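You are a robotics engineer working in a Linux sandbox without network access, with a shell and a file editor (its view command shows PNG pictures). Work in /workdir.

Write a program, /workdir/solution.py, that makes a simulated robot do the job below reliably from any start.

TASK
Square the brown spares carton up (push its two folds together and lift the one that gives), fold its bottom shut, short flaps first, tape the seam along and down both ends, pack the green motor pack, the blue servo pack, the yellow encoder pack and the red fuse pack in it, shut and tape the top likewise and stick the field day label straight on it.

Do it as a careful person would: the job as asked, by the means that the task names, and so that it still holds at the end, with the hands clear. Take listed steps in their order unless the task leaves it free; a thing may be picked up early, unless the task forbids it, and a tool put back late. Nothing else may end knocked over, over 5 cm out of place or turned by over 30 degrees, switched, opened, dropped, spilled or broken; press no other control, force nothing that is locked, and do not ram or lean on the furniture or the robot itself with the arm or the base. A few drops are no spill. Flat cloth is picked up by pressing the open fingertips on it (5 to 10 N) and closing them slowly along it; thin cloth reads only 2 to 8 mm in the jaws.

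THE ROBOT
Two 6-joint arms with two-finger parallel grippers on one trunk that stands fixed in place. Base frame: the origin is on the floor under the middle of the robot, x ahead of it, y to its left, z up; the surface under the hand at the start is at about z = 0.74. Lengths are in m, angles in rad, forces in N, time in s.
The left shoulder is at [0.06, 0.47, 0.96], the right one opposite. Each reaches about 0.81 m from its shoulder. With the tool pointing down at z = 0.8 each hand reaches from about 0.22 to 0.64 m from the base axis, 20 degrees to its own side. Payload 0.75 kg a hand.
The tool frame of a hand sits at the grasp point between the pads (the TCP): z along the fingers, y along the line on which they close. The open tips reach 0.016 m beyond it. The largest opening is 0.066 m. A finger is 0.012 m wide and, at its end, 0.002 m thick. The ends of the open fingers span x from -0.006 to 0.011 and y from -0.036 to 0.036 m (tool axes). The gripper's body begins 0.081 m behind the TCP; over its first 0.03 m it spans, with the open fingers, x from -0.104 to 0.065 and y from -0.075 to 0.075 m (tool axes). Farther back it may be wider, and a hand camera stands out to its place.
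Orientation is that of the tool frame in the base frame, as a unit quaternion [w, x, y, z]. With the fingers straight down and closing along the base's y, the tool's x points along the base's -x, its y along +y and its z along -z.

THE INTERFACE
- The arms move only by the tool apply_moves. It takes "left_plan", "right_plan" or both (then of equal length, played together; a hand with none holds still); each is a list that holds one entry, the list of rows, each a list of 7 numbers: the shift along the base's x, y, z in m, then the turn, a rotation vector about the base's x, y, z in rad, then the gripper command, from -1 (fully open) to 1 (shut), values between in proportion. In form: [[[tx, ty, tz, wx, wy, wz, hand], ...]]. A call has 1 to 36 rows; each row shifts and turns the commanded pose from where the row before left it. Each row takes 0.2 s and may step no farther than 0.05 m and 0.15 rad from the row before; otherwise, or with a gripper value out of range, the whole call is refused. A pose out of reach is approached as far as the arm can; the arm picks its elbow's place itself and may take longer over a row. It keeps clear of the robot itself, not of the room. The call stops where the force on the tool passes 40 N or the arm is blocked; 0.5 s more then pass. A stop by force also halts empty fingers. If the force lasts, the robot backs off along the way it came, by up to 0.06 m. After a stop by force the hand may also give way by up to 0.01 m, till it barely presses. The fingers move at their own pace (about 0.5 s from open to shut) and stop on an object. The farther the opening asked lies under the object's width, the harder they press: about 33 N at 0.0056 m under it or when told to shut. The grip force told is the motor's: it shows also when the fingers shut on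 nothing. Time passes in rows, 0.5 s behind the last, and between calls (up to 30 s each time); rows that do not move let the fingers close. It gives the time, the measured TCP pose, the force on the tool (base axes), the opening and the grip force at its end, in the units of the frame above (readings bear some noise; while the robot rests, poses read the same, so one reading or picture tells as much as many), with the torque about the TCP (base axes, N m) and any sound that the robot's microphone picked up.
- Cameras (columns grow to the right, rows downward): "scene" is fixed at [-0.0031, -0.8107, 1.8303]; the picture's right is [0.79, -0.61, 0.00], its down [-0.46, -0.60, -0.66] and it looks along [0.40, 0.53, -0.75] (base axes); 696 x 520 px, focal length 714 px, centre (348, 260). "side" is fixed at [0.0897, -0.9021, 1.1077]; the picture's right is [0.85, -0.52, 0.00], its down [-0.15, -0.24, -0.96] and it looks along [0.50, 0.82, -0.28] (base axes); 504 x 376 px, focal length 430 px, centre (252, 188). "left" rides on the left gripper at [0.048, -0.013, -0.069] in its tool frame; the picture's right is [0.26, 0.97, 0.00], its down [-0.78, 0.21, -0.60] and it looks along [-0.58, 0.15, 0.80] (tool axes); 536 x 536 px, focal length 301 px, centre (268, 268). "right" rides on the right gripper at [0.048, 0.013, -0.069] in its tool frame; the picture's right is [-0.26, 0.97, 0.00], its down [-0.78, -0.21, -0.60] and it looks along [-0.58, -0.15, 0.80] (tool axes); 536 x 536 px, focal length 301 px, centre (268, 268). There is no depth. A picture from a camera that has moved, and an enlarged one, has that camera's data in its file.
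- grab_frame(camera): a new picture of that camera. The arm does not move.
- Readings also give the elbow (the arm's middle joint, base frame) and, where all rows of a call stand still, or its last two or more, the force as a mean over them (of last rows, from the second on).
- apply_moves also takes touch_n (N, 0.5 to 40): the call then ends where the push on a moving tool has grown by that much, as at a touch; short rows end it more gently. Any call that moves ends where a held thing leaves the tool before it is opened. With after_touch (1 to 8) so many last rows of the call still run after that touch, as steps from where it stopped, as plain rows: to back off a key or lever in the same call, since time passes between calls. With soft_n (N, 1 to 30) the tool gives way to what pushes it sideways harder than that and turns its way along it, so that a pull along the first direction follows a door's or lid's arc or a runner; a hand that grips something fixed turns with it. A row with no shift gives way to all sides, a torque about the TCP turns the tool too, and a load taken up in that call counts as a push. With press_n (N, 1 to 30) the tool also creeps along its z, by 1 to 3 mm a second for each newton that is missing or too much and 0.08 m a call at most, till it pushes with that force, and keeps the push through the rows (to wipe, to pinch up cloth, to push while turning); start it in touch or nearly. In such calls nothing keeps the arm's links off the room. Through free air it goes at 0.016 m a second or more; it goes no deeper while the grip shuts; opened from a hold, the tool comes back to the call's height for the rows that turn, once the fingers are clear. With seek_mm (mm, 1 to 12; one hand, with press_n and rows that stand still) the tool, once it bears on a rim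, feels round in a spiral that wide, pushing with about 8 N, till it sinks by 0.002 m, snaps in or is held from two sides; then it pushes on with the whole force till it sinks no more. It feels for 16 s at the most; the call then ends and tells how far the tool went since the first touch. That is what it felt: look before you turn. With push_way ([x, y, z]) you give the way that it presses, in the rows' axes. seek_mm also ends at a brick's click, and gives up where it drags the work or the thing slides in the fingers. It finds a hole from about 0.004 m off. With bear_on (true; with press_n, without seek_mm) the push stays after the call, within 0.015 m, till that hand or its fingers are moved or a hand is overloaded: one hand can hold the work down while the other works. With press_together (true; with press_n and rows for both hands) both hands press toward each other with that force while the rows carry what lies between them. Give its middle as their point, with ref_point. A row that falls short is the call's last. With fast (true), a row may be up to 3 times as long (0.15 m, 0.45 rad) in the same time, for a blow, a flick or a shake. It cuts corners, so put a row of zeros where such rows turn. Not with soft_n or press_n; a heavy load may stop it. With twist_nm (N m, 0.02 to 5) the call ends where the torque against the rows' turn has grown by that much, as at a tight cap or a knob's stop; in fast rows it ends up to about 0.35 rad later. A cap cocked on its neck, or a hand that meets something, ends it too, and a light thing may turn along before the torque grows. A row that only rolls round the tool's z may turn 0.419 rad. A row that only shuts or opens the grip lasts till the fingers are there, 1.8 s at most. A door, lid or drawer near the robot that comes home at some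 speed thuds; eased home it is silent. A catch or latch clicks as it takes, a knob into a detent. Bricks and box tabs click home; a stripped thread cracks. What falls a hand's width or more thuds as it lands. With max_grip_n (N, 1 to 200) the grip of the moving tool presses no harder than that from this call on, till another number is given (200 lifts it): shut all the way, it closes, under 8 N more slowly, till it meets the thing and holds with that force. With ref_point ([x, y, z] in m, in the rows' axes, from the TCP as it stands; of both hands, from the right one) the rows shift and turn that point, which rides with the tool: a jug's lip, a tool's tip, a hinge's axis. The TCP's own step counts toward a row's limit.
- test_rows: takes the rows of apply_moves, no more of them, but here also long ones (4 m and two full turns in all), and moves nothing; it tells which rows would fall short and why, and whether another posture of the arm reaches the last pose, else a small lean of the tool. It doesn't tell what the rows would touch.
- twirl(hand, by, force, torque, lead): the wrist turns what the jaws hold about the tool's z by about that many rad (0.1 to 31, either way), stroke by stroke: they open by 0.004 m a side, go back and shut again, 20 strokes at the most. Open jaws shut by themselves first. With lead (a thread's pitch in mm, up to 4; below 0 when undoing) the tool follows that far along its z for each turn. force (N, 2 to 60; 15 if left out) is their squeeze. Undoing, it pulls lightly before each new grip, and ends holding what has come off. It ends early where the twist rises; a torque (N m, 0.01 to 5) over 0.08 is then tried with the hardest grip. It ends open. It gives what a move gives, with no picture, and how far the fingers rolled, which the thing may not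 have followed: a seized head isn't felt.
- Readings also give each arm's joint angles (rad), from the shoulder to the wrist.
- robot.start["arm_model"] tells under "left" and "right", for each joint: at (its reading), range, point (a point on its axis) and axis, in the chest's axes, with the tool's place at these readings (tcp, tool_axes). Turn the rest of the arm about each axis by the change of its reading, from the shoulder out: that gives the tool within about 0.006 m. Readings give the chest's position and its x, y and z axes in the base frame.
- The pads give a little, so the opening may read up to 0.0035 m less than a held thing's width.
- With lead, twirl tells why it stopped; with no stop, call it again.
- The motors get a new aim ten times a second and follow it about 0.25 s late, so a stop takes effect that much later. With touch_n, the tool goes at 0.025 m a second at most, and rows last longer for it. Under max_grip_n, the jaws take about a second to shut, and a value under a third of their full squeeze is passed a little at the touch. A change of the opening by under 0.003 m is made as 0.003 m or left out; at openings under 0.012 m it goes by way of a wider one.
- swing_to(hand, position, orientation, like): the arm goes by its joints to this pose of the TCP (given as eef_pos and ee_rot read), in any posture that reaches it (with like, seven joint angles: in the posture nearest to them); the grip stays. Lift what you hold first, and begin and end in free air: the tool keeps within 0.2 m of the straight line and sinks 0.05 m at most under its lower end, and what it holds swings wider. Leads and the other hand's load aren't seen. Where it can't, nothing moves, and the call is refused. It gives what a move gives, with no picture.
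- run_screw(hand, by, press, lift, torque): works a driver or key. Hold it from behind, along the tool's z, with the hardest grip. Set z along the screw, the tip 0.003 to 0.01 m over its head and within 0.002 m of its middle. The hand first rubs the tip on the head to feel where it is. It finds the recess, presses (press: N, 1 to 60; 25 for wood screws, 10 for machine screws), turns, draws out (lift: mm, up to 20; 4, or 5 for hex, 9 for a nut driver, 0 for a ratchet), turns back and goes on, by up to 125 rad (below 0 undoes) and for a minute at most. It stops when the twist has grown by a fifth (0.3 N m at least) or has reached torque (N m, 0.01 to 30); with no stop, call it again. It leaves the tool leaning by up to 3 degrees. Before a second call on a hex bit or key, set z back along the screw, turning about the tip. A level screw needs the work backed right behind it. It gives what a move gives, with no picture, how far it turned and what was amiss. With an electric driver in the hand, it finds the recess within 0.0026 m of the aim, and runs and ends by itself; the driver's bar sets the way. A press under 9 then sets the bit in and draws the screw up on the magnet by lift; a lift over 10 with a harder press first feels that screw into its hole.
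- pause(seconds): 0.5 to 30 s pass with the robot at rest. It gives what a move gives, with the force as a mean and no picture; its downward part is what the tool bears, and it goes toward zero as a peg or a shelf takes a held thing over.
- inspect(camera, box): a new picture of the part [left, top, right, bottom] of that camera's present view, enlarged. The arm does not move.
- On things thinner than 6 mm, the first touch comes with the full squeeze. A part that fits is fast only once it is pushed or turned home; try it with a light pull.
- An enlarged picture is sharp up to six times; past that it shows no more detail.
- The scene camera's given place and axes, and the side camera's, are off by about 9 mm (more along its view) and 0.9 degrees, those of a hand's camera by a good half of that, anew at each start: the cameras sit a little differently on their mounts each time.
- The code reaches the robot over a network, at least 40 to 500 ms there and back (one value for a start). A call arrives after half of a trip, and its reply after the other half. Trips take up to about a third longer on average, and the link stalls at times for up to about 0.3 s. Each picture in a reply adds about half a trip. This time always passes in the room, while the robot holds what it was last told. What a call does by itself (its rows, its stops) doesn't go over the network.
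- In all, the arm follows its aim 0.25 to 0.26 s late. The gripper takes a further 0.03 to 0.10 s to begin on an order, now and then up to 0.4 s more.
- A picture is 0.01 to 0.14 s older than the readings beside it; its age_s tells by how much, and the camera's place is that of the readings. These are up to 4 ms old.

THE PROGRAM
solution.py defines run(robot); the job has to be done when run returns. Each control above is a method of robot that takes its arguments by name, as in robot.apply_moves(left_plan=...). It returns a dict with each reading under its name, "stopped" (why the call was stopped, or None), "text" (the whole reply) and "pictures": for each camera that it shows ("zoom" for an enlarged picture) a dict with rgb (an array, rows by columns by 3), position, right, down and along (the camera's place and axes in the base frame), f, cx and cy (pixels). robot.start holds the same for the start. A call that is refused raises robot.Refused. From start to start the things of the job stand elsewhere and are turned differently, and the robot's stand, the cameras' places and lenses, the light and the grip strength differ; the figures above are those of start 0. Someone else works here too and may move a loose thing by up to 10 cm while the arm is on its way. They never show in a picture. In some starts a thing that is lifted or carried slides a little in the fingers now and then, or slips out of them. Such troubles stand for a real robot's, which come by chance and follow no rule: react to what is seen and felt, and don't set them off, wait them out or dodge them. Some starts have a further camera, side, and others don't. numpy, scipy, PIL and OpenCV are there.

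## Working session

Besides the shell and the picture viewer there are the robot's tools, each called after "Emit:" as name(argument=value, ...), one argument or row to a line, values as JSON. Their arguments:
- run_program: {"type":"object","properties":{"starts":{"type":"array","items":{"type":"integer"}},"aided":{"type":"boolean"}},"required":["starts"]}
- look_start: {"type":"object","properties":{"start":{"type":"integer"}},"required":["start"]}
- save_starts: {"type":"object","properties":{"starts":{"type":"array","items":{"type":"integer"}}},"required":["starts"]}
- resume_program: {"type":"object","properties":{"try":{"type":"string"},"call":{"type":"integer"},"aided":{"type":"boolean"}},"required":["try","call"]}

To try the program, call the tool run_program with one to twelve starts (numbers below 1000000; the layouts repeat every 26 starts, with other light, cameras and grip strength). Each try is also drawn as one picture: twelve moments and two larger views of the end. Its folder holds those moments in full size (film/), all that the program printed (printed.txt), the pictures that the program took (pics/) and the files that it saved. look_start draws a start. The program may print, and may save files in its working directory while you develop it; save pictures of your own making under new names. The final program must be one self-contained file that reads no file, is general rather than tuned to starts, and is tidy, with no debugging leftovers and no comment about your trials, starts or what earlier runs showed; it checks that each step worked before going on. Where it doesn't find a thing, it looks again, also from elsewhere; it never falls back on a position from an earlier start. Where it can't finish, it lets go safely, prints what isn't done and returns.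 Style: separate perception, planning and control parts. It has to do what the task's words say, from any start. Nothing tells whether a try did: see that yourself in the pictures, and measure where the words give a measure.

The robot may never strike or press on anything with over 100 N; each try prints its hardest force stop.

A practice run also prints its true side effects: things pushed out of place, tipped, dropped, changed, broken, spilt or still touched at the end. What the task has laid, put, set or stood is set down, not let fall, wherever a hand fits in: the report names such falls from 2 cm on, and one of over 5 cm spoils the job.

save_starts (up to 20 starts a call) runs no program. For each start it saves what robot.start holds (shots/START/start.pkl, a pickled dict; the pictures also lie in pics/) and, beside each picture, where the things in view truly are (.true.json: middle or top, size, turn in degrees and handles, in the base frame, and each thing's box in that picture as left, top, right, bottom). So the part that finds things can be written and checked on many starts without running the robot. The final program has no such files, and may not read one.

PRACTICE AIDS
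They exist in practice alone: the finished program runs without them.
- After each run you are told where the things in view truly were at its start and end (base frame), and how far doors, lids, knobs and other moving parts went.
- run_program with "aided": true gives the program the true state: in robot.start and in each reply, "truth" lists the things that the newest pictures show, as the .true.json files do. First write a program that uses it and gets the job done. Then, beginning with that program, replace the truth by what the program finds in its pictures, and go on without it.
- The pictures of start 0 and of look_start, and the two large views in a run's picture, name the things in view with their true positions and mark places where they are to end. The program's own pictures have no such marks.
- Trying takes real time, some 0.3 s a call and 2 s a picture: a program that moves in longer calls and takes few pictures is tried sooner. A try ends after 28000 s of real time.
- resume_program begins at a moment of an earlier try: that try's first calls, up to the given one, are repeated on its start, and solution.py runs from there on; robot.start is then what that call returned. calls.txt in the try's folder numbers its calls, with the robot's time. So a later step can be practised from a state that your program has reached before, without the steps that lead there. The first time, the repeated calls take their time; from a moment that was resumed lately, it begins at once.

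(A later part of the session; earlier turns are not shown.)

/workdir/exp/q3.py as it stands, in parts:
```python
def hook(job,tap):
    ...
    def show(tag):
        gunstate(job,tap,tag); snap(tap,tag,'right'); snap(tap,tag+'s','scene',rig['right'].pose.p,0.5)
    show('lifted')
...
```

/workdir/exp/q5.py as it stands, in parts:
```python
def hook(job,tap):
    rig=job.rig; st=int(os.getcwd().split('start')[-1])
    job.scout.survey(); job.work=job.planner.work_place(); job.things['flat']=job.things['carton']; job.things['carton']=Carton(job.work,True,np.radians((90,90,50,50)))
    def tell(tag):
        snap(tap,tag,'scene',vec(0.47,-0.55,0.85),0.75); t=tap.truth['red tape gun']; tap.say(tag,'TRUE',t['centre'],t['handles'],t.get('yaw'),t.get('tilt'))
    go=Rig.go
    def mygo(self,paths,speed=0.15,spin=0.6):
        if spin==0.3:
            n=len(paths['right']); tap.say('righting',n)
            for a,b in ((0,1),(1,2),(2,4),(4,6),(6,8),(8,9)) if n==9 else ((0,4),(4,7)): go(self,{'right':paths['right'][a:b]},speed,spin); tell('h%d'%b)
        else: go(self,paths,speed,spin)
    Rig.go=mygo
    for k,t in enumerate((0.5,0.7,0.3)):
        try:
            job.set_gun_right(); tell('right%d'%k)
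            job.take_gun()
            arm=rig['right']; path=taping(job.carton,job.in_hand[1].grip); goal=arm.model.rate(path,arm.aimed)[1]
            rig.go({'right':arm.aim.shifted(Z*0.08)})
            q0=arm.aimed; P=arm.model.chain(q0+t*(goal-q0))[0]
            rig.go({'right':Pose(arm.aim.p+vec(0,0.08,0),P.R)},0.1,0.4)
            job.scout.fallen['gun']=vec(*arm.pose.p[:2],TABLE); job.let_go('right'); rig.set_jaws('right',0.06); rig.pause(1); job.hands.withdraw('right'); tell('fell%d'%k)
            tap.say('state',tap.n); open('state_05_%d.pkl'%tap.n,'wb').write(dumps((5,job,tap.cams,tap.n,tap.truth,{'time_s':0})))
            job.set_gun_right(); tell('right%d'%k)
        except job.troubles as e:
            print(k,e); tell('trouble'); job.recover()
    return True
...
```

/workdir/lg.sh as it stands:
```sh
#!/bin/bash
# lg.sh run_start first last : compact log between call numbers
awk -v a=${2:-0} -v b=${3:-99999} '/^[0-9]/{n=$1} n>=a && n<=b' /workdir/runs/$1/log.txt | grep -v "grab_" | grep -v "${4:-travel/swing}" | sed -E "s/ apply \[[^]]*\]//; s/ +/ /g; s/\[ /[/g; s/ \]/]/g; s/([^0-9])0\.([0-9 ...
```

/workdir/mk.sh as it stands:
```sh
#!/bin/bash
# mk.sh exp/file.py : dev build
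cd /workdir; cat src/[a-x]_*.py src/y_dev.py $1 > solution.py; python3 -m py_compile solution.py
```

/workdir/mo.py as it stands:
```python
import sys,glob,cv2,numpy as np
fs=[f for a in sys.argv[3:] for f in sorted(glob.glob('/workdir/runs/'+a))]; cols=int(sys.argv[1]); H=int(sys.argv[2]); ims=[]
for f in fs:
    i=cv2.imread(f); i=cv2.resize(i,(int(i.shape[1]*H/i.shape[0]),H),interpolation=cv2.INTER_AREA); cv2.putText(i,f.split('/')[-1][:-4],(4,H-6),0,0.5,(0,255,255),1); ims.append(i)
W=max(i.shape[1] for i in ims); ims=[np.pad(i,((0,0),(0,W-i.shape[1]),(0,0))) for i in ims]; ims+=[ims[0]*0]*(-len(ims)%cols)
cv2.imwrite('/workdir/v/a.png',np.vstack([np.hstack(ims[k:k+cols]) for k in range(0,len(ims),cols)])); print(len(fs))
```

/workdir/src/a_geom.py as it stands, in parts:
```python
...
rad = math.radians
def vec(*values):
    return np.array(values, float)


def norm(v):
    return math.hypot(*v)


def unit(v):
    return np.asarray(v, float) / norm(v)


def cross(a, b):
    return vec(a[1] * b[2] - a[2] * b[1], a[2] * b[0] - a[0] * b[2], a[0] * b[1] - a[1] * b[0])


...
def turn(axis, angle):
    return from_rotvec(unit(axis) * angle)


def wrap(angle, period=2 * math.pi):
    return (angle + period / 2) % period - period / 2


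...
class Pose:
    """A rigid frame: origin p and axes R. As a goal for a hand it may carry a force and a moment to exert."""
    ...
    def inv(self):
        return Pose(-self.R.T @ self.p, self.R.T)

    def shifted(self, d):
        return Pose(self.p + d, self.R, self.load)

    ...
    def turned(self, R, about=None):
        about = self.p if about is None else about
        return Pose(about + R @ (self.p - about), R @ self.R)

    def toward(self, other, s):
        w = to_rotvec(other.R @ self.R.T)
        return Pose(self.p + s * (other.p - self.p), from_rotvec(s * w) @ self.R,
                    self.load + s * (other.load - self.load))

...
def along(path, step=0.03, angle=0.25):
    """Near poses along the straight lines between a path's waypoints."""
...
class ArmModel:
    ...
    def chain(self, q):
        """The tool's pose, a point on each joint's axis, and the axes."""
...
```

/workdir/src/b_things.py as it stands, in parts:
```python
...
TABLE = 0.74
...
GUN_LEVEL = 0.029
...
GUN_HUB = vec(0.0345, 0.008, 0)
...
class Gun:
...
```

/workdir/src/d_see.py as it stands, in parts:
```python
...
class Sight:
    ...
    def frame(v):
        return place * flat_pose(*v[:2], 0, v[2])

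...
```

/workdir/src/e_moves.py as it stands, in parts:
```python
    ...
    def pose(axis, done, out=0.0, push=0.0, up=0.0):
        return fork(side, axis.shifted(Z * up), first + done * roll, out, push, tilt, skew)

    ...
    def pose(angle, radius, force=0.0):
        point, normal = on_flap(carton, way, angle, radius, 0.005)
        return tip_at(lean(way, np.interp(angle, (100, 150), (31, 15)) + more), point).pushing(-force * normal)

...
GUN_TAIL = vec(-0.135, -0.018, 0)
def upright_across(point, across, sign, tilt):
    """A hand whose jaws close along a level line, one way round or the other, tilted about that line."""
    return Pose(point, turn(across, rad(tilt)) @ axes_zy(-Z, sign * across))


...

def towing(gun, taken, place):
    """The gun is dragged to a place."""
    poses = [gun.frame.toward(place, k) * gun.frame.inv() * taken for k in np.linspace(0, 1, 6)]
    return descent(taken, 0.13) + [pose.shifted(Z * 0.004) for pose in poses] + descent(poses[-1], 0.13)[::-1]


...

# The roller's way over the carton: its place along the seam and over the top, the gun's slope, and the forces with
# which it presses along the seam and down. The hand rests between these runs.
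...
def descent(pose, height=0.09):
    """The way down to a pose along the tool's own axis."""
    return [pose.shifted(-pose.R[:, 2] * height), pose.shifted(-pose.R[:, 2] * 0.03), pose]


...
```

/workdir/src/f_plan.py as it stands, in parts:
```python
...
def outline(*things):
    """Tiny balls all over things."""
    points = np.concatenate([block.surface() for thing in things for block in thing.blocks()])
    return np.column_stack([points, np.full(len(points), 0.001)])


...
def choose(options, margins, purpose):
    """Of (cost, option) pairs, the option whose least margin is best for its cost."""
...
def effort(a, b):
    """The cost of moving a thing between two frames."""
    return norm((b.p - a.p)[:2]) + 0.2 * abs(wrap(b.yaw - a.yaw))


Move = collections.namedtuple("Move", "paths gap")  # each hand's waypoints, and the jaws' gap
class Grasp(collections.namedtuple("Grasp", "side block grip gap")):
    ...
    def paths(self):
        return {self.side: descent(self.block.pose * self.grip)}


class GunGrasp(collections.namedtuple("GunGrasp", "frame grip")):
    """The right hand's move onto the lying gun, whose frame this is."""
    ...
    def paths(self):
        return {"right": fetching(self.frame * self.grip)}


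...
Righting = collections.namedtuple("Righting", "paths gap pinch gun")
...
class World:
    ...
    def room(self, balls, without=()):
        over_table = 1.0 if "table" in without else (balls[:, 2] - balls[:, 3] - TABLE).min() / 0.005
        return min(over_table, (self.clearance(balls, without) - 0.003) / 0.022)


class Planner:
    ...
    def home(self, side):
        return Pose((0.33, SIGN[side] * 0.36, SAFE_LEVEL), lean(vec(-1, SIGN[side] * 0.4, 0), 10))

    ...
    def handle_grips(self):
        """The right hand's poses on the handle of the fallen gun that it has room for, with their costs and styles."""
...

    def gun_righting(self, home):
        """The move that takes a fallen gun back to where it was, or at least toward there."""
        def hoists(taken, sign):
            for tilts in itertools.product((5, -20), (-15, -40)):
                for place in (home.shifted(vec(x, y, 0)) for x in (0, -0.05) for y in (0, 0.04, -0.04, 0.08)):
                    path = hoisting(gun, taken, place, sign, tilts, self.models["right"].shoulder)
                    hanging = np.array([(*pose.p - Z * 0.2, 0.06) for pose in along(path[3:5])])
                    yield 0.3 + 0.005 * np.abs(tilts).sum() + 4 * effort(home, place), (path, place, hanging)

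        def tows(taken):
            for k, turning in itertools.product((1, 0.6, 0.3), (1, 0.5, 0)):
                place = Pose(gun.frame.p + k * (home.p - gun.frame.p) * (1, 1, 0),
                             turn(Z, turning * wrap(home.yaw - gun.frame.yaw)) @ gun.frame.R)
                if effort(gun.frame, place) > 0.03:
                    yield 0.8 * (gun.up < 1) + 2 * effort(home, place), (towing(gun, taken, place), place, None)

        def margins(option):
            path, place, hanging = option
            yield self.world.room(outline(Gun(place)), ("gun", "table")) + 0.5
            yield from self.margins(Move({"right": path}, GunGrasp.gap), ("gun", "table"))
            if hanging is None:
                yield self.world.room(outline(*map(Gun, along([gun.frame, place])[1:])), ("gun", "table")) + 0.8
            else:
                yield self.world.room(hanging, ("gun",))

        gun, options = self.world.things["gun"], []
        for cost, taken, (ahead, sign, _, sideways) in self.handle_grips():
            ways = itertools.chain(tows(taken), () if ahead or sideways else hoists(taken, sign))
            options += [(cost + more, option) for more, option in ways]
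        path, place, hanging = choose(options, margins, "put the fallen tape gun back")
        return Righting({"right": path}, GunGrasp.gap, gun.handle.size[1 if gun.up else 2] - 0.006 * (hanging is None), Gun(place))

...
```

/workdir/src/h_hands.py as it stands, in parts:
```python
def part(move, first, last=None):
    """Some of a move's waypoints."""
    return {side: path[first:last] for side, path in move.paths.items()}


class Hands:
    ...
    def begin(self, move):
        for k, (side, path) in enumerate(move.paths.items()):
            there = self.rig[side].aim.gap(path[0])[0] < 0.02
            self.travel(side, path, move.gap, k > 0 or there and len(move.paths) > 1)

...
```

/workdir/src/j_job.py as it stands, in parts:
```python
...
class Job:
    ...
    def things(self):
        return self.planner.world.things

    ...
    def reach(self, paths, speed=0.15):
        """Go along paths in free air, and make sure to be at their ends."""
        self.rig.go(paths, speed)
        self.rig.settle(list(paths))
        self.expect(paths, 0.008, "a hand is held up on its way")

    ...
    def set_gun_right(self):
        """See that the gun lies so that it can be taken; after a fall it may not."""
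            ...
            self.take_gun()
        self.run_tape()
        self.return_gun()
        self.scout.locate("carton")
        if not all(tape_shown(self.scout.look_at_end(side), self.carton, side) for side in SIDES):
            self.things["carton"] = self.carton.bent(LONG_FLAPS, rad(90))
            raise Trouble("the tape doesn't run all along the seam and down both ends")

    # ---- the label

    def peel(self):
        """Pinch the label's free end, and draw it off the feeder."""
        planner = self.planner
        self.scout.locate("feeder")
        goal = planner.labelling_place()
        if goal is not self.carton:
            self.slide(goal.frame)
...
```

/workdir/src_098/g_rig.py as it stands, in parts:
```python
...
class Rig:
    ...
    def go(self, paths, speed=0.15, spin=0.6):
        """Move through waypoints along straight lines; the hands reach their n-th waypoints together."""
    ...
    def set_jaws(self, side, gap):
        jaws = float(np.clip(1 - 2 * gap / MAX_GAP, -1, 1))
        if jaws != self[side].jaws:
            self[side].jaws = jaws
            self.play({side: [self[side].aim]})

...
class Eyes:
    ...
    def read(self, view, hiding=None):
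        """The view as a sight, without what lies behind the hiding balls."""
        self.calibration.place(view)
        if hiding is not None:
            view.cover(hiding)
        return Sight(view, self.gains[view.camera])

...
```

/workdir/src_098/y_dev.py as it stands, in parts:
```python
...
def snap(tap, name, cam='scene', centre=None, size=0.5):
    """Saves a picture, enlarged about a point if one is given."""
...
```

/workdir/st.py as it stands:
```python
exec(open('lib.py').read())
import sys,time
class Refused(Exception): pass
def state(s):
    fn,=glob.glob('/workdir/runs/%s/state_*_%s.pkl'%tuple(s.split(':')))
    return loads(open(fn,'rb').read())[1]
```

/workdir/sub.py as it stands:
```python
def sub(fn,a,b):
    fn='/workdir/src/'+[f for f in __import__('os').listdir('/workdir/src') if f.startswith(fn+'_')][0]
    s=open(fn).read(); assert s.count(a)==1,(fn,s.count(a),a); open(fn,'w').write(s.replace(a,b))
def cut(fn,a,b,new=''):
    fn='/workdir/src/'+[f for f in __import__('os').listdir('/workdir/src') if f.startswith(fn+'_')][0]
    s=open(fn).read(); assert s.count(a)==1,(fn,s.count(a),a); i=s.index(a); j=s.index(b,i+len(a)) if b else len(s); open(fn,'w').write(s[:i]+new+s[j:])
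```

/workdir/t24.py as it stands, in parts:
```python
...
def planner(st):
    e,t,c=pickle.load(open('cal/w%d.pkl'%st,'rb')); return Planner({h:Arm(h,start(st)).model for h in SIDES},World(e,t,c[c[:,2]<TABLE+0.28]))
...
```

```bash
cd /workdir; for s in 2 8; do grep "^#" runs/099_start$s/log.txt | grep -v find_pack | cut -c1-170; echo; done; python3 mo.py 6 260 "runs/099_start2/s_*.png"
```

```text
# find_flat_carton  sleeve(0.423 -0.164 -74.1) 2 3.0s TRUE in [0.376, -0.173, 0.818] y-74.0 tNone bb=0 bt=0 bw=178 fb=0 lb=0 lw=2 rb=0 rt=0 rw=2
# find_gun  (0.574 -0.549 -6.0) up1 z[0.1 1.  0. ] 1.8s 
# find_feeder  (0.608 0.050 34.1) 6.4s 
# find_gun  (0.573 -0.550 -6.8) up1 z[0.1 1.  0. ] 0.3s 
# right0 TRUE [0.567, -0.548, 0.769] [[0.472, -0.554, 0.769]] -7.0 0
# fell0 TRUE [0.553, -0.544, 0.789] [[0.578, -0.634, 0.772]] 106.0 90
# state 69
# find_gun  (0.562 -0.541 103.2) up0 z[-0.1  0.3 -0.9] 0.7s 
# righting 7
# h4 TRUE [0.562, -0.539, 0.79] [[0.493, -0.601, 0.774]] 42.0 90
# h7 TRUE [0.572, -0.539, 0.79] [[0.478, -0.535, 0.774]] -3.0 90
# find_gun  (0.579 -0.538 0.0) up0 z[ 0.4  0.  -0.9] 0.5s 
# righting 7
# h4 TRUE [0.568, -0.542, 0.79] [[0.474, -0.535, 0.774]] -4.0 90
# h7 TRUE [0.566, -0.545, 0.789] [[0.473, -0.534, 0.772]] -7.0 90
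# find_gun  (0.573 -0.548 -7.5) up0 z[ 0.4 -0.  -0.9] 0.3s 
# righting 9
# h1 TRUE [0.381, -0.523, 0.785] [[0.29, -0.516, 0.758]] -4.0 90
# h2 TRUE [0.381, -0.523, 0.785] [[0.29, -0.516, 0.758]] -4.0 90
# h4 TRUE [0.381, -0.523, 0.785] [[0.29, -0.516, 0.758]] -4.0 90
# h6 TRUE [0.381, -0.523, 0.785] [[0.29, -0.516, 0.758]] -4.0 90
# TROUBLE stopped in row 20 (right hand): the force on the tool passed its limit at 56 N (the readings are from after the stop); the commanded pose is now the measured on
# trouble TRUE [0.395, -0.525, 0.786] [[0.303, -0.52, 0.763]] -3.0 90
# find_gun  None 0.2s 
# find_gun  (0.400 -0.504 38.3) up-1 z[ 0.6 -0.8  0. ] 0.3s 
# find_gun  (0.403 -0.530 -5.2) up0 z[ 0.4 -0.  -0.9] 0.3s 
# righting 7
# h4 TRUE [0.492, -0.54, 0.789] [[0.399, -0.53, 0.772]] -6.0 90
# h7 TRUE [0.562, -0.548, 0.789] [[0.469, -0.536, 0.772]] -7.0 90
# find_gun  (0.570 -0.551 -7.5) up0 z[ 0.4 -0.  -0.9] 0.4s 
# righting 9
# h1 TRUE [0.384, -0.528, 0.785] [[0.293, -0.523, 0.759]] -3.0 90
# h2 TRUE [0.384, -0.528, 0.785] [[0.293, -0.523, 0.759]] -3.0 90
# h4 TRUE [0.384, -0.528, 0.785] [[0.293, -0.523, 0.759]] -3.0 90
# h6 TRUE [0.384, -0.528, 0.785] [[0.293, -0.523, 0.759]] -3.0 90
# TROUBLE stopped in row 20 (right hand): the force on the tool passed its limit at 53 N (the readings are from after the stop); the commanded pose is now the measured on
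# trouble TRUE [0.397, -0.53, 0.787] [[0.305, -0.526, 0.764]] -3.0 90
# find_gun  (0.412 -0.533 -0.7) up0 z[ 0.4 -0.  -0.9] 0.3s 
# find_gun  (0.407 -0.530 -1.1) up0 z[ 0.4 -0.  -0.9] 0.3s 
# righting 7
# h4 TRUE [0.492, -0.542, 0.789] [[0.398, -0.535, 0.772]] -5.0 90
# h7 TRUE [0.56, -0.551, 0.789] [[0.467, -0.539, 0.772]] -7.0 90
# find_gun  (0.567 -0.554 -7.5) up0 z[ 0.4 -0.  -0.9] 0.5s 
# righting 9
# h1 TRUE [0.382, -0.532, 0.785] [[0.291, -0.526, 0.759]] -4.0 90
# h2 TRUE [0.382, -0.532, 0.785] [[0.291, -0.526, 0.759]] -4.0 90
# h4 TRUE [0.382, -0.532, 0.785] [[0.291, -0.526, 0.759]] -4.0 90
# h6 TRUE [0.382, -0.532, 0.785] [[0.291, -0.526, 0.759]] -4.0 90
# TROUBLE stopped in row 20 (right hand): the force on the tool passed its limit at 58 N (the readings are from after the stop); the commanded pose is now the measured on
# trouble TRUE [0.397, -0.535, 0.787] [[0.305, -0.529, 0.764]] -3.0 90

# find_flat_carton  sleeve(0.382 -0.289 -7.9) 2 3.3s TRUE in [0.377, -0.331, 0.818] y-7.0 tNone bb=0 bt=0 bw=178 fb=0 ft=0 lb=0 lt=0 lw=2 rb=0
# find_gun  (0.431 -0.630 15.7) up1 z[-0.3  1.   0. ] 1.6s 
# find_feeder  (0.504 0.008 -0.9) 6.8s 
# find_gun  (0.432 -0.630 15.0) up1 z[-0.3  1.   0. ] 0.4s 
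# right0 TRUE [0.433, -0.629, 0.769] [[0.347, -0.67, 0.769]] 15.0 0
# fell0 TRUE [0.434, -0.656, 0.789] [[0.454, -0.747, 0.772]] 102.0 90
# state 69
# find_gun  (0.432 -0.656 102.1) up0 z[-0.1  0.4 -0.9] 0.4s 
# righting 7
# h4 TRUE [0.426, -0.634, 0.792] [[0.374, -0.712, 0.777]] 57.0 96
# h7 TRUE [0.431, -0.619, 0.792] [[0.345, -0.655, 0.776]] 23.0 96
# find_gun  (0.433 -0.630 18.4) up0 z[ 0.3  0.1 -0.9] 0.5s 
# TROUBLE stopped in row 1 (right hand): the held thing left the tool; the commanded pose is now the measured one
# trouble TRUE [0.43, -0.624, 0.789] [[0.343, -0.657, 0.772]] 21.0 90
# find_gun  (0.328 -0.749 28.3) up1 z[-0.5  0.9  0. ] 0.6s 
# righting 7
# h4 TRUE [0.392, -0.678, 0.771] [[0.31, -0.725, 0.772]] 19.0 1
# h7 TRUE [0.434, -0.632, 0.769] [[0.347, -0.671, 0.77]] 14.0 0
# find_gun  (0.431 -0.633 13.9) up1 z[-0.2  1.   0. ] 0.5s 
# right1 TRUE [0.434, -0.632, 0.769] [[0.347, -0.671, 0.769]] 14.0 0
# TROUBLE a move of the right arm is out of reach
# trouble TRUE [0.439, -0.633, 0.903] [[0.352, -0.673, 0.905]] 14.0 1
# find_gun  (0.435 -0.623 12.2) up1 z[-0.2  1.   0. ] 0.4s 
# right2 TRUE [0.436, -0.621, 0.769] [[0.348, -0.657, 0.769]] 12.0 0
# fell2 TRUE [0.436, -0.59, 0.769] [[0.429, -0.685, 0.769]] 75.0 0
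# state 177
# find_gun  (0.432 -0.591 75.7) up1 z[-1.   0.2  0. ] 0.7s 
# right2 TRUE [0.436, -0.59, 0.769] [[0.429, -0.685, 0.769]] 75.0 0
Traceback (most recent call last):
  File "/workdir/mo.py", line 5, in <module>
    W=max(i.shape[1] for i in ims); ims=[np.pad(i,((0,0),(0,W-i.shape[1]),(0,0))) for i in ims]; ims+=[ims[0]*0]*(-len(ims)%cols)
ValueError: max() iterable argument is empty
```

View /workdir/v/a.png

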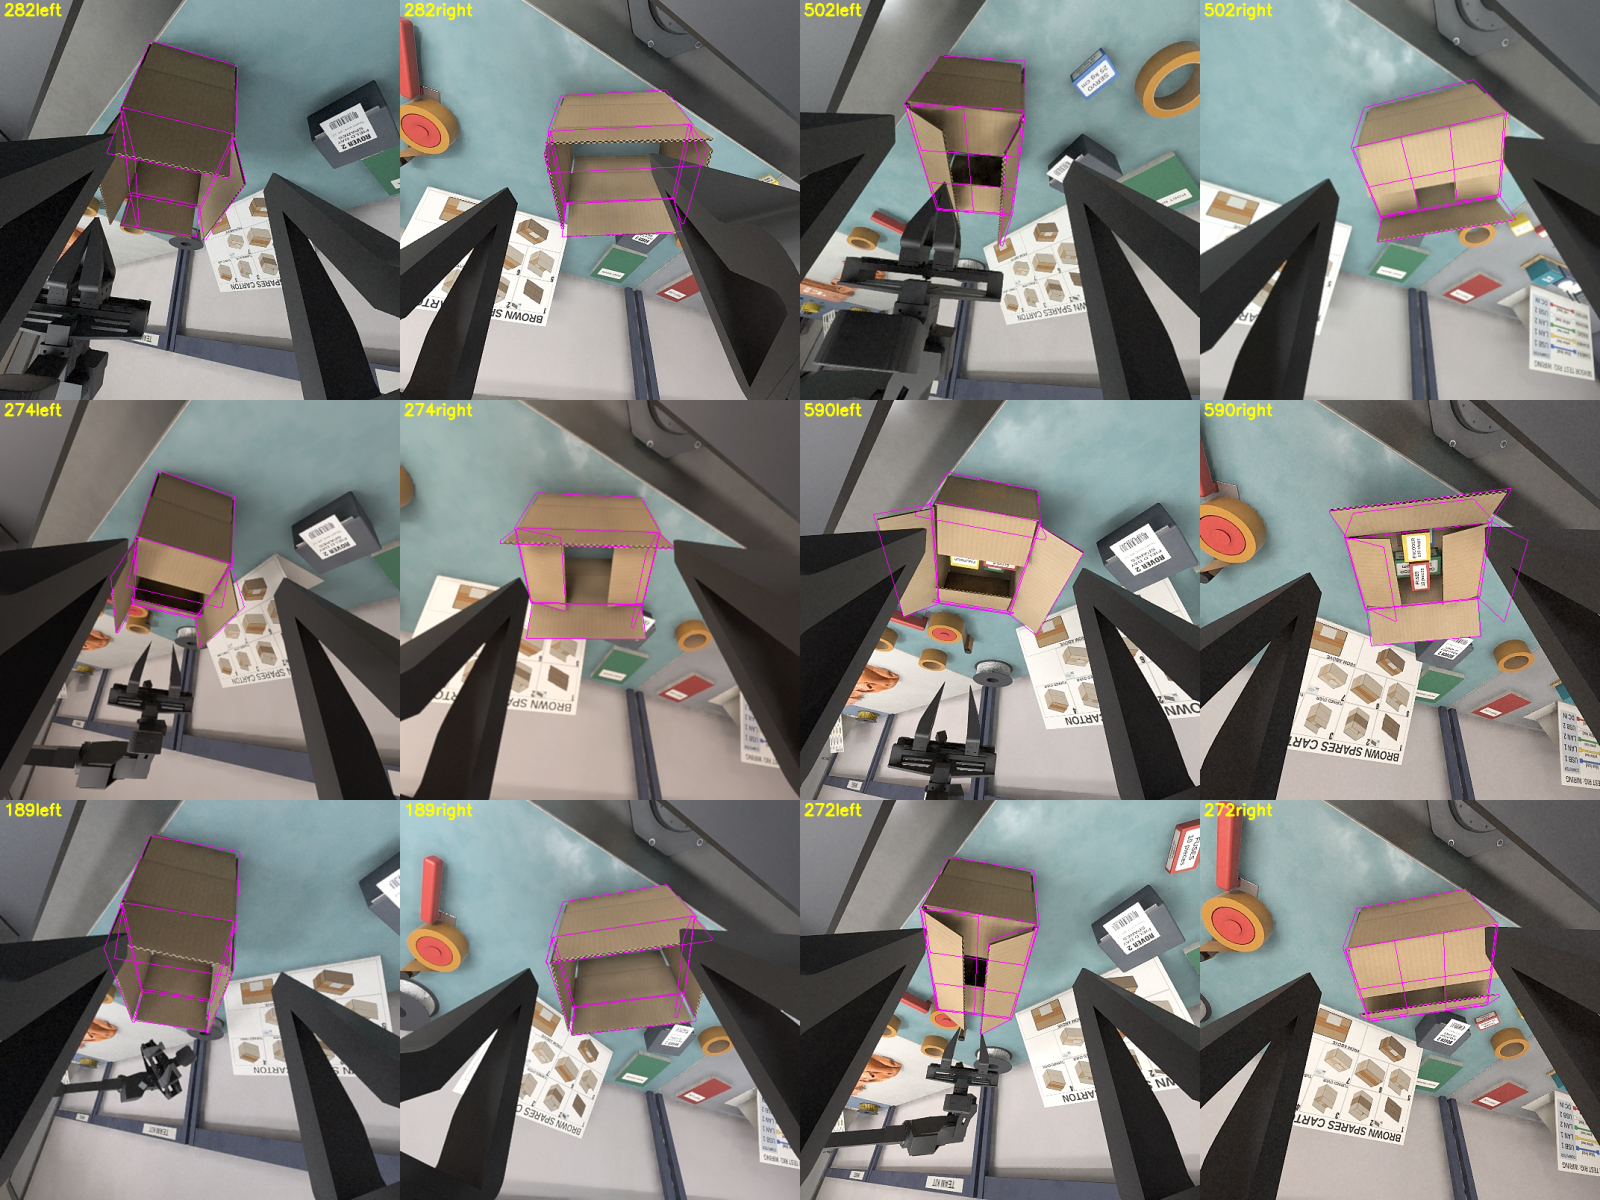

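```bash
cd /workdir; python3 mo.py 6 260 "099_start2/s_0[6-9]*.png" "099_start2/s_1[0-3]*.png"; W=200 ./lg.sh 099_start2 108 128 "grab|inspe"; W=200 ./lg.sh 099_start8 88 104 "grab|inspe"
```

```text
10
108 164s begin/travel/swing |r p[.474 -.516 .972] e[0 0 1] f[5 -1 0] g66
# find_gun (.573 -.548 -7.5) up0 z[.4 -0. -.9] .3s 
110 167s begin/travel/swing |r p[.441 -.531 .892] e[-1 -1 1] f[0 1 2] g66
111 168s begin/travel/set_jaws |r p[.44 -.531 .889] e[-2 0 -2] f[0 -1 1] g52
114 170s set_gun_right/reach/mygo |r p[.441 -.53 .762] e[-1 0 1] f[2 -1 2] g52
115 171s hook/set_gun_right/set_jaws |r p[.441 -.53 .76] e[-1 0 -1] f[-1 0 2] g34
# righting 9
116 177s hook/set_gun_right/mygo |r p[.441 -.529 1.1] e[-1 1 -1] f[-4 1 -3] g34
117 inspe {'camera': 'scene', 'box': [282, 0, 684, 300]} 177s mygo/tell/snap
# h1 TRUE [.381, -.523, .785] [[.29, -.516, .758]] -4.0 90
118 180s hook/set_gun_right/mygo |r p[.57 -.534 1.109] e[0 0 2] f[-6 1 -3] g34
119 inspe {'camera': 'scene', 'box': [282, 0, 684, 300]} 180s mygo/tell/snap
# h2 TRUE [.381, -.523, .785] [[.29, -.516, .758]] -4.0 90
120 184s hook/set_gun_right/mygo |r p[.502 -.526 1.021] e[0 0 -1] f[5 1 1] g34
121 inspe {'camera': 'scene', 'box': [282, 0, 684, 300]} 184s mygo/tell/snap
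# h4 TRUE [.381, -.523, .785] [[.29, -.516, .758]] -4.0 90
122 188s hook/set_gun_right/mygo |r p[.361 -.509 .959] e[1 -1 1] f[4 -1 0] g34
123 inspe {'camera': 'scene', 'box': [282, 0, 684, 300]} 188s mygo/tell/snap
# h6 TRUE [.381, -.523, .785] [[.29, -.516, .758]] -4.0 90
124 192s hook/set_gun_right/mygo STOP=stopped in row 20 (right hand): the force on the tool passed its limit at 56 N ;  |r p[.369 -.51 .818] e[-18 2 39] f[4 -1 6] g34 || stopped in row 20 (right hand)
# TROUBLE stopped in row 20 (right hand): the force on the tool passed its limit at 56 N ; 
125 inspe {'camera': 'scene', 'box': [282, 0, 684, 300]} 192s hook/tell/snap
# trouble TRUE [.395, -.525, .786] [[.303, -.52, .763]] -3.0 90
126 196s recover/withdraw/mygo |r p[.37 -.508 1.037] e[1 2 2] f[0 0 -2] g34
127 swing {'hand': 'left'} 197s take_over/take_over/jump |l p[.452 .582 1.063] e[0 0 2] f[-1 0 -1] g66
128 swing {'hand': 'right'} 198s take_over/take_over/jump |r p[.37 -.508 1.037] e[0 2 2] f[2 -1 1] g34
88 179s begin/travel/set_jaws |r p[.334 -.657 1.064] e[0 -1 3] f[0 0 -2] g66
90 182s begin/travel/swing |r p[.33 -.566 .972] e[0 -2 1] f[4 -2 0] g66
# find_gun (.433 -.630 18.4) up0 z[.3 .1 -.9] .5s 
92 186s begin/travel/swing |r p[.307 -.673 .891] e[0 -2 0] f[-1 1 1] g66
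93 188s begin/travel/set_jaws |r p[.307 -.675 .89] e[0 -3 -1] f[-2 1 0] g52
96 191s set_gun_right/reach/mygo |r p[.305 -.673 .761] e[-2 -1 0] f[1 1 1] g52
97 192s set_gun_right/reach/settle |r p[.307 -.671 .76] e[0 1 -1] f[1 0 -2] g52
98 193s set_gun_right/reach/settle |r p[.307 -.671 .762] e[0 1 1] f[0 0 -3] g52
99 197s hook/set_gun_right/set_jaws STOP=stopped in row 1 (right hand): the held thing left the tool;  |r p[.307 -.671 .763] e[0 0 2] f[0 -1 -1] g34 || stopped in row 1 (right hand): the held thing le
# TROUBLE stopped in row 1 (right hand): the held thing left the tool; 
100 inspe {'camera': 'scene', 'box': [0, 0, 696, 520]} 197s hook/tell/snap
# trouble TRUE [.43, -.624, .789] [[.343, -.657, .772]] 21.0 90
101 202s recover/withdraw/mygo |r p[.308 -.675 1.035] e[1 -3 0] f[2 0 -6] g34
102 swing {'hand': 'left'} 203s take_over/take_over/jump |l p[.457 .577 1.064] e[1 1 1] f[1 1 1] g66
103 swing {'hand': 'right'} 204s take_over/take_over/jump |r p[.308 -.675 1.036] e[1 -3 1] f[0 1 -4] g34
104 206s begin/travel/swing |r p[.334 -.655 1.059] e[0 0 -3] f[-2 2 -6] g34
```

View /workdir/v/a.png

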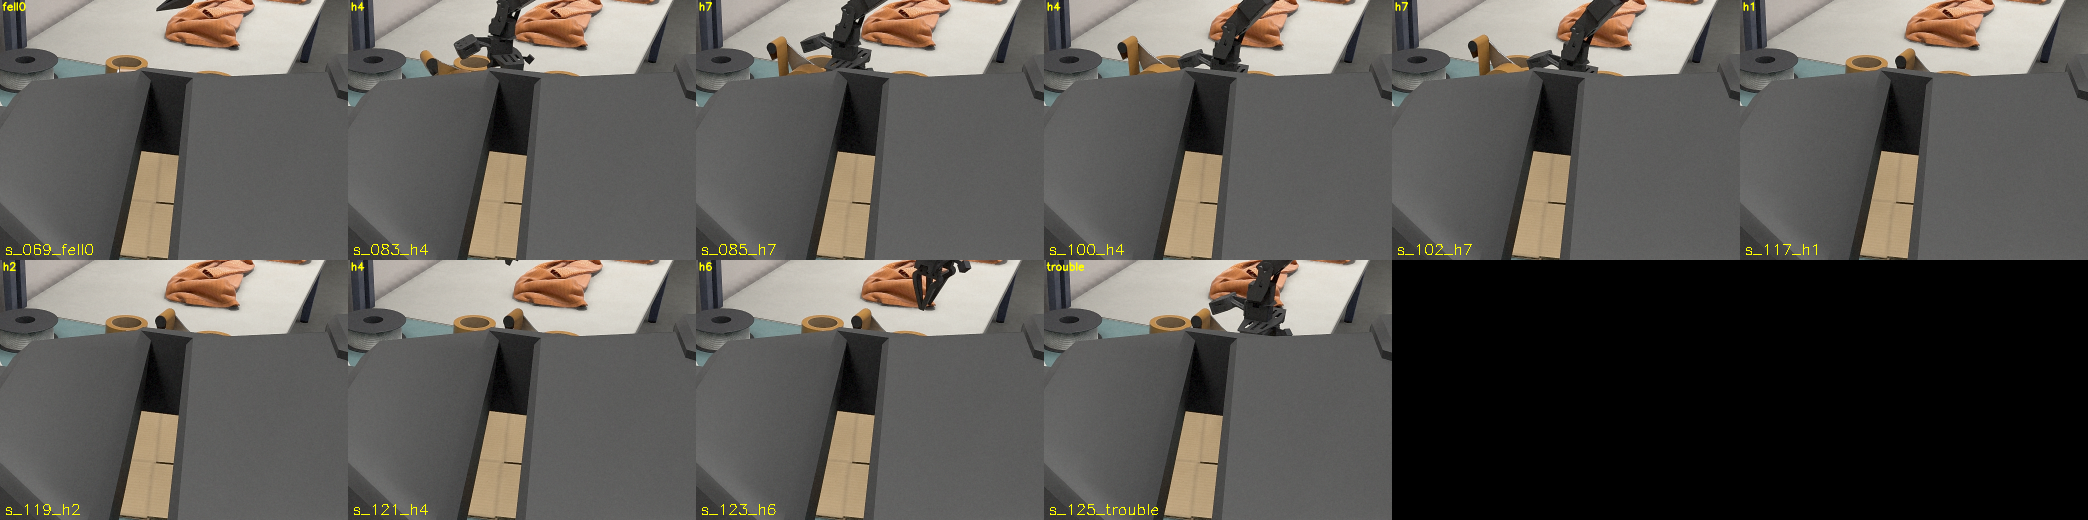

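```bash
cd /workdir; cat > /tmp/ed.py <<'EOF'
from sub import *
cut('e','def towing(gun, taken, place):','# The roller\'s way over','''def toppling(frame, angle):
    """The turn by which a gun that stands on edge tips over toward lying as it should."""
    fall = -unit(frame.R[:, 2] * (1, 1, 0))
    return Pose().turned(turn(cross(Z, fall), rad(angle)), vec(*frame(GUN_HUB)[:2], TABLE) + GUN_LEVEL * fall)


def towing(gun, taken, place):
    """The gun is dragged to a place; one that stands on edge is tipped over there."""
    poses = [(gun.frame.toward(place, k) * gun.frame.inv() * taken).shifted(Z * 0.004) for k in np.linspace(0, 1, 6)]
    poses += [toppling(place, angle) * poses[-1] for angle in (24, 48) if gun.up == 0]
    drawn = descent(poses[-1], 0.05)[0]
    return descent(taken, 0.13) + poses + [drawn, drawn.shifted(Z * 0.09)]


def hoisting(taken, place, sign, tilts, shoulder):
    """The gun is lifted by its tail till it hangs, stood on its roller, and laid down at a place. It pivots in the jaws."""
    def over_place(x, z):
        return upright_across(place((x, GUN_TAIL[1], z)), place.R[:, 1], sign, np.interp(z, (0.05, 0.25), tilts))

    length, out = 0.284, (taken.p - shoulder) * (1, 1, 0)
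    arc = [over_place(0.02 - length * math.sin(angle), length * math.cos(angle) - GUN_LEVEL)
           for angle in np.radians((-6, 8, 22, 40, 60))] + [over_place(GUN_TAIL[0], 0)]
    return (descent(taken, 0.13) + [taken.shifted(Z * 0.34 - unit(out) * max(norm(out) - 0.45, 0)), arc[0].shifted(Z * 0.085)]
            + arc + descent(arc[-1], 0.13)[1::-1])


''')
cut('f','''    def gun_righting(self, home):''','    # ---- the label','''    def gun_righting(self, home):
        """The move that takes a fallen gun back to where it was, or at least toward there."""
        def hoists(taken, sign):
            for tilts in itertools.product((5, -20), (-15, -40)):
                for place in (home.shifted(vec(x, y, 0)) for x in (0, -0.05) for y in (0, 0.04, -0.04, 0.08)):
                    path = hoisting(taken, place, sign, tilts, self.models["right"].shoulder)
                    hanging = [Pose(pose.p - Z * 0.2) for pose in along(path[3:5])]
                    yield 0.005 * np.abs(tilts).sum() + 4 * effort(home, place) - 0.5, (path, hanging + [place], 0.003)

        def tows(taken):
            for k, turning in itertools.product((1, 0.6, 0.3, 0), (1, 0.5, 0)):
                place = Pose(gun.frame.p + k * (home.p - gun.frame.p) * (1, 1, 0),
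                             turn(Z, turning * wrap(home.yaw - gun.frame.yaw)) @ gun.frame.R)
                frames = along([gun.frame, place])[1:] + ([toppling(place, 90) * place] if gun.up == 0 else [])
                if gun.up == 0 or effort(gun.frame, place) > 0.03:
                    yield 2 * effort(home, place), (towing(gun, taken, place), frames, 0.006)

        def margins(option):
            path, frames, _ = option
            yield from self.margins(Move({"right": path}, GunGrasp.gap), ("gun", "table"))
            yield self.world.room(outline(*map(Gun, frames)), ("gun", "table")) + 0.8

        gun, options = self.world.things["gun"], []
        for cost, taken, (ahead, sign, _, sideways) in self.handle_grips():
            ways = itertools.chain(tows(taken), hoists(taken, sign) if gun.up < 0 and not ahead and not sideways else ())
            options += [(cost + more, option) for more, option in ways]
        path, frames, squeeze = choose(options, margins, "put the fallen tape gun back")
        return Righting({"right": path}, GunGrasp.gap, gun.handle.size[1 if gun.up else 2] - squeeze, Gun(frames[-1]))

''')
EOF
PYTHONPATH=. python3 /tmp/ed.py; OMP_NUM_THREADS=1 python3 t54.py 0 4; python3 - <<'EOF'
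import re
s=open('/workdir/exp/q5.py').read()
s=s.replace("snap(tap,tag,'scene',vec(0.47,-0.55,0.85),0.75)","snap(tap,tag,'right')")
s=s.replace("for a,b in ((0,1),(1,2),(2,4),(4,6),(6,8),(8,9)) if n==9 else ((0,4),(4,7)):","for a,b in ((0,1),(1,2),(2,4),(4,6),(6,8)) if paths['right'][0].p[2]>1 else ((0,6),(6,8)) if n==8 else ((0,6),):")
s=s.replace("""    for k,t in enumerate((0.5,0.7,0.3)):
        try:
            job.set_gun_right(); tell('right%d'%k)
""","""    for k,t in enumerate((0.5,-1,0.45)):
        try:
            job.set_gun_right(); tell('right%d'%k)
            if t<0:
                job.things['gun']=Gun(job.things['gun'].frame*Pose(vec(0,-0.036,0),turn(X,math.pi)))
                move=job.planner.gun_righting(job.gun_place)
                job.hands.begin(move); job.reach(part(move,1,3)); rig.set_jaws('right',move.pinch); rig.go(part(move,3,-2),0.06,0.3); rig.set_jaws('right',0.052); rig.go(part(move,-2)); tell('flipped')
                job.set_gun_right(); tell('right%d'%k); continue
""")
open('/workdir/exp/q5.py','w').write(s)
EOF
./mk.sh exp/q5.py
```

```text
085_start4 0 (0.678 -0.730 125.8) tail [ 0.76 -0.84  0.75] reach 0.79 room 0.050
085_start9 0 (0.448 -0.327 -144.1) tail [ 0.55 -0.25  0.75] reach 0.54 room 0.041
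085_start9 0 (0.467 -0.709 45.7) tail [ 0.37 -0.8   0.76] reach 0.46 room 0.040
095_start15 0 (0.592 -0.519 174.7) tail [ 0.72 -0.53  0.76] reach 0.67 room 0.387
48 52 0.3946354389190674 1.050224781036377
```

Emit:
run_program(
  starts=[2,8],
  aided=true,
)

```text
start 2: the program ran to its end; ended at 241 s after 158 calls; force stops 0; side effects: none; picture: runs/100_start2/film.png
truly, at the start (base frame, m): brown spares carton middle [0.419, -0.161, 0.742], turned -74.0 degrees; green motor pack middle [0.448, 0.062, 0.76], turned -99.0 degrees; brown spares carton inside top [0.376, -0.173, 0.818], turned -74.0 degrees; blue servo pack middle [0.48, 0.187, 0.757], turned -167.0 degrees; yellow encoder pack middle [0.461, 0.271, 0.759], turned 45.0 degrees; red fuse pack middle [0.365, 0.214, 0.752], turned -3.0 degrees; field day label middle [0.604, 0.054, 0.815], turned -55.0 degrees; brown spares carton left wall middle [0.409, -0.128, 0.748], turned to 2.0 degrees (shut 90.0, open 0.0); brown spares carton left bottom flap middle [0.327, -0.15, 0.748], turned to 0.0 degrees (shut 90.0, open 0.0); brown spares carton front bottom flap middle [0.333, -0.185, 0.742], turned to 0.0 degrees (shut 90.0, open 0.0); brown spares carton left top flap middle [0.491, -0.105, 0.748], turned to 0.0 degrees (shut 90.0, open 0.0); brown spares carton front top flap middle [0.504, -0.137, 0.742], turned to 0.0 degrees (shut 90.0, open 0.0); brown spares carton back wall middle [0.459, -0.306, 0.751], turned to 178.0 degrees (shut 90.0, open 0.0); brown spares carton back bottom flap middle [0.374, -0.33, 0.751], turned to 0.0 degrees (shut 90.0, open 0.0); brown spares carton back top flap middle [0.545, -0.282, 0.751], turned to 0.0 degrees (shut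 90.0, open 0.0); brown spares carton right wall middle [0.469, -0.34, 0.744], turned to 2.0 degrees (shut 90.0, open 0.0)
truly, at the end (base frame, m): brown spares carton middle [0.419, -0.161, 0.742], turned -75.0 degrees; green motor pack middle [0.448, 0.062, 0.76], turned -99.0 degrees; brown spares carton inside top [0.376, -0.173, 0.819], turned -75.0 degrees; blue servo pack middle [0.48, 0.187, 0.757], turned -167.0 degrees; yellow encoder pack middle [0.461, 0.271, 0.759], turned 45.0 degrees; red fuse pack middle [0.365, 0.214, 0.752], turned -3.0 degrees; field day label middle [0.604, 0.054, 0.815], turned -55.0 degrees; red tape gun middle [0.568, -0.552, 0.769], turned -2.0 degrees; parcel tape roll middle [0.42, -0.72, 0.764], turned 90.0 degrees; brown spares carton right bottom flap middle [0.385, -0.362, 0.744], turned to 0.0 degrees (shut 90.0, open 0.0); brown spares carton right wall middle [0.467, -0.34, 0.744], turned to 2.0 degrees (shut 90.0, open 0.0); brown spares carton back bottom flap middle [0.372, -0.329, 0.751], turned to 0.1 degrees (shut 90.0, open 0.0); brown spares carton back wall middle [0.458, -0.306, 0.751], turned to 178.0 degrees (shut 90.0, open 0.0); brown spares carton right top flap middle [0.549, -0.318, 0.744], turned to 0.1 degrees (shut 90.0, open 0.0); brown spares carton back top flap middle [0.544, -0.283, 0.751], turned to 0.3 degrees (shut 90.0, open 0.0); parcel tape roll middle [0.646, -0.747, 0.764], turned 91.0 degrees
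truly, parts that move: brown spares carton left wall turns from 90 (shut) to 0 (open) degrees: 2 at the start, 2 to 2 on the way, 2 at the end; brown spares carton left bottom flap turns from 90 (shut) to 0 (open) degrees: 0 at the start, 0 to 0 on the way, 0 at the end; brown spares carton front bottom flap turns from 90 (shut) to 0 (open) degrees: 0 at the start, 0 to 0 on the way, -0 at the end; brown spares carton left top flap turns from 90 (shut) to 0 (open) degrees: 0 at the start, 0 to 0 on the way, 0 at the end; brown spares carton front top flap turns from 90 (shut) to 0 (open) degrees: 0 at the start, 0 to 0 on the way, 0 at the end; brown spares carton back wall turns from 90 (shut) to 0 (open) degrees: 178 at the start, 178 to 178 on the way, 178 at the end; brown spares carton back bottom flap turns from 90 (shut) to 0 (open) degrees: 0 at the start, 0 to 0.1 on the way, 0.1 at the end; brown spares carton back top flap turns from 90 (shut) to 0 (open) degrees: 0 at the start, 0 to 0.3 on the way, 0.3 at the end

start 8: the program ran to its end; ended at 296 s after 162 calls; force stops 0; side effects: none; picture: runs/100_start8/film.png
truly, at the start (base frame, m): brown spares carton middle [0.383, -0.287, 0.742], turned -7.0 degrees; green motor pack middle [0.329, 0.038, 0.76], turned -167.0 degrees; brown spares carton inside top [0.377, -0.331, 0.818], turned -7.0 degrees; blue servo pack middle [0.58, -0.101, 0.757], turned 53.0 degrees; yellow encoder pack middle [0.421, -0.121, 0.759], turned 109.0 degrees; red fuse pack middle [0.402, 0.117, 0.752], turned 161.0 degrees; field day label middle [0.501, 0.013, 0.815], turned -90.0 degrees; brown spares carton left bottom flap middle [0.337, -0.367, 0.748], turned to 0.0 degrees (shut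 90.0, open 0.0); brown spares carton front bottom flap middle [0.371, -0.375, 0.742], turned to 0.0 degrees (shut 90.0, open 0.0); brown spares carton left wall middle [0.348, -0.282, 0.748], turned to 2.0 degrees (shut 90.0, open 0.0); brown spares carton back bottom flap middle [0.52, -0.394, 0.751], turned to 0.0 degrees (shut 90.0, open 0.0); brown spares carton back wall middle [0.532, -0.306, 0.751], turned to 178.0 degrees (shut 90.0, open 0.0); brown spares carton left top flap middle [0.359, -0.198, 0.748], turned to 0.0 degrees (shut 90.0, open 0.0); brown spares carton right bottom flap middle [0.555, -0.395, 0.744], turned to -0.0 degrees (shut 90.0, open 0.0); brown spares carton front top flap middle [0.394, -0.199, 0.742], turned to 0.0 degrees (shut 90.0, open 0.0); red tape gun middle [0.433, -0.629, 0.769], turned 15.0 degrees
truly, at the end (base frame, m): brown spares carton middle [0.385, -0.276, 0.742], turned -8.0 degrees; green motor pack middle [0.329, 0.038, 0.76], turned -167.0 degrees; brown spares carton inside top [0.379, -0.32, 0.819], turned -8.0 degrees; blue servo pack middle [0.58, -0.101, 0.757], turned 53.0 degrees; yellow encoder pack middle [0.421, -0.118, 0.759], turned 108.0 degrees; red fuse pack middle [0.402, 0.117, 0.752], turned 161.0 degrees; field day label middle [0.501, 0.013, 0.815], turned -90.0 degrees; brown spares carton left bottom flap middle [0.339, -0.355, 0.748], turned to 0.3 degrees (shut 90.0, open 0.0); brown spares carton front bottom flap middle [0.373, -0.364, 0.742], turned to 0.0 degrees (shut 90.0, open 0.0); red tape gun middle [0.499, -0.494, 0.773], turned 139.0 degrees; brown spares carton left wall middle [0.35, -0.271, 0.748], turned to 2.0 degrees (shut 90.0, open 0.0); brown spares carton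 back bottom flap middle [0.522, -0.384, 0.751], turned to 0.6 degrees (shut 90.0, open 0.0); brown spares carton right bottom flap middle [0.557, -0.385, 0.744], turned to -0.2 degrees (shut 90.0, open 0.0); parcel tape roll middle [0.37, -0.82, 0.764], turned 90.0 degrees; brown spares carton back wall middle [0.534, -0.296, 0.751], turned to 178.0 degrees (shut 90.0, open 0.0); brown spares carton left top flap middle [0.362, -0.187, 0.748], turned to 0.0 degrees (shut 90.0, open 0.0)
truly, parts that move: brown spares carton left bottom flap turns from 90 (shut) to 0 (open) degrees: 0 at the start, 0 to 0.4 on the way, 0.3 at the end; brown spares carton front bottom flap turns from 90 (shut) to 0 (open) degrees: 0 at the start, 0 to 0 on the way, 0 at the end; brown spares carton left wall turns from 90 (shut) to 0 (open) degrees: 2 at the start, 2 to 2 on the way, 2 at the end; brown spares carton back bottom flap turns from 90 (shut) to 0 (open) degrees: 0 at the start, 0 to 0.6 on the way, 0.6 at the end; brown spares carton back wall turns from 90 (shut) to 0 (open) degrees: 178 at the start, 178 to 178 on the way, 178 at the end; brown spares carton left top flap turns from 90 (shut) to 0 (open) degrees: 0 at the start, 0 to 0 on the way, 0 at the end; brown spares carton right bottom flap turns from 90 (shut) to 0 (open) degrees: -0 at the start, -0.2 to -0 on the way, -0.2 at the end; brown spares carton front top flap turns from 90 (shut) to 0 (open) degrees: 0 at the start, 0 to 0.1 on the way, 0.1 at the end
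```

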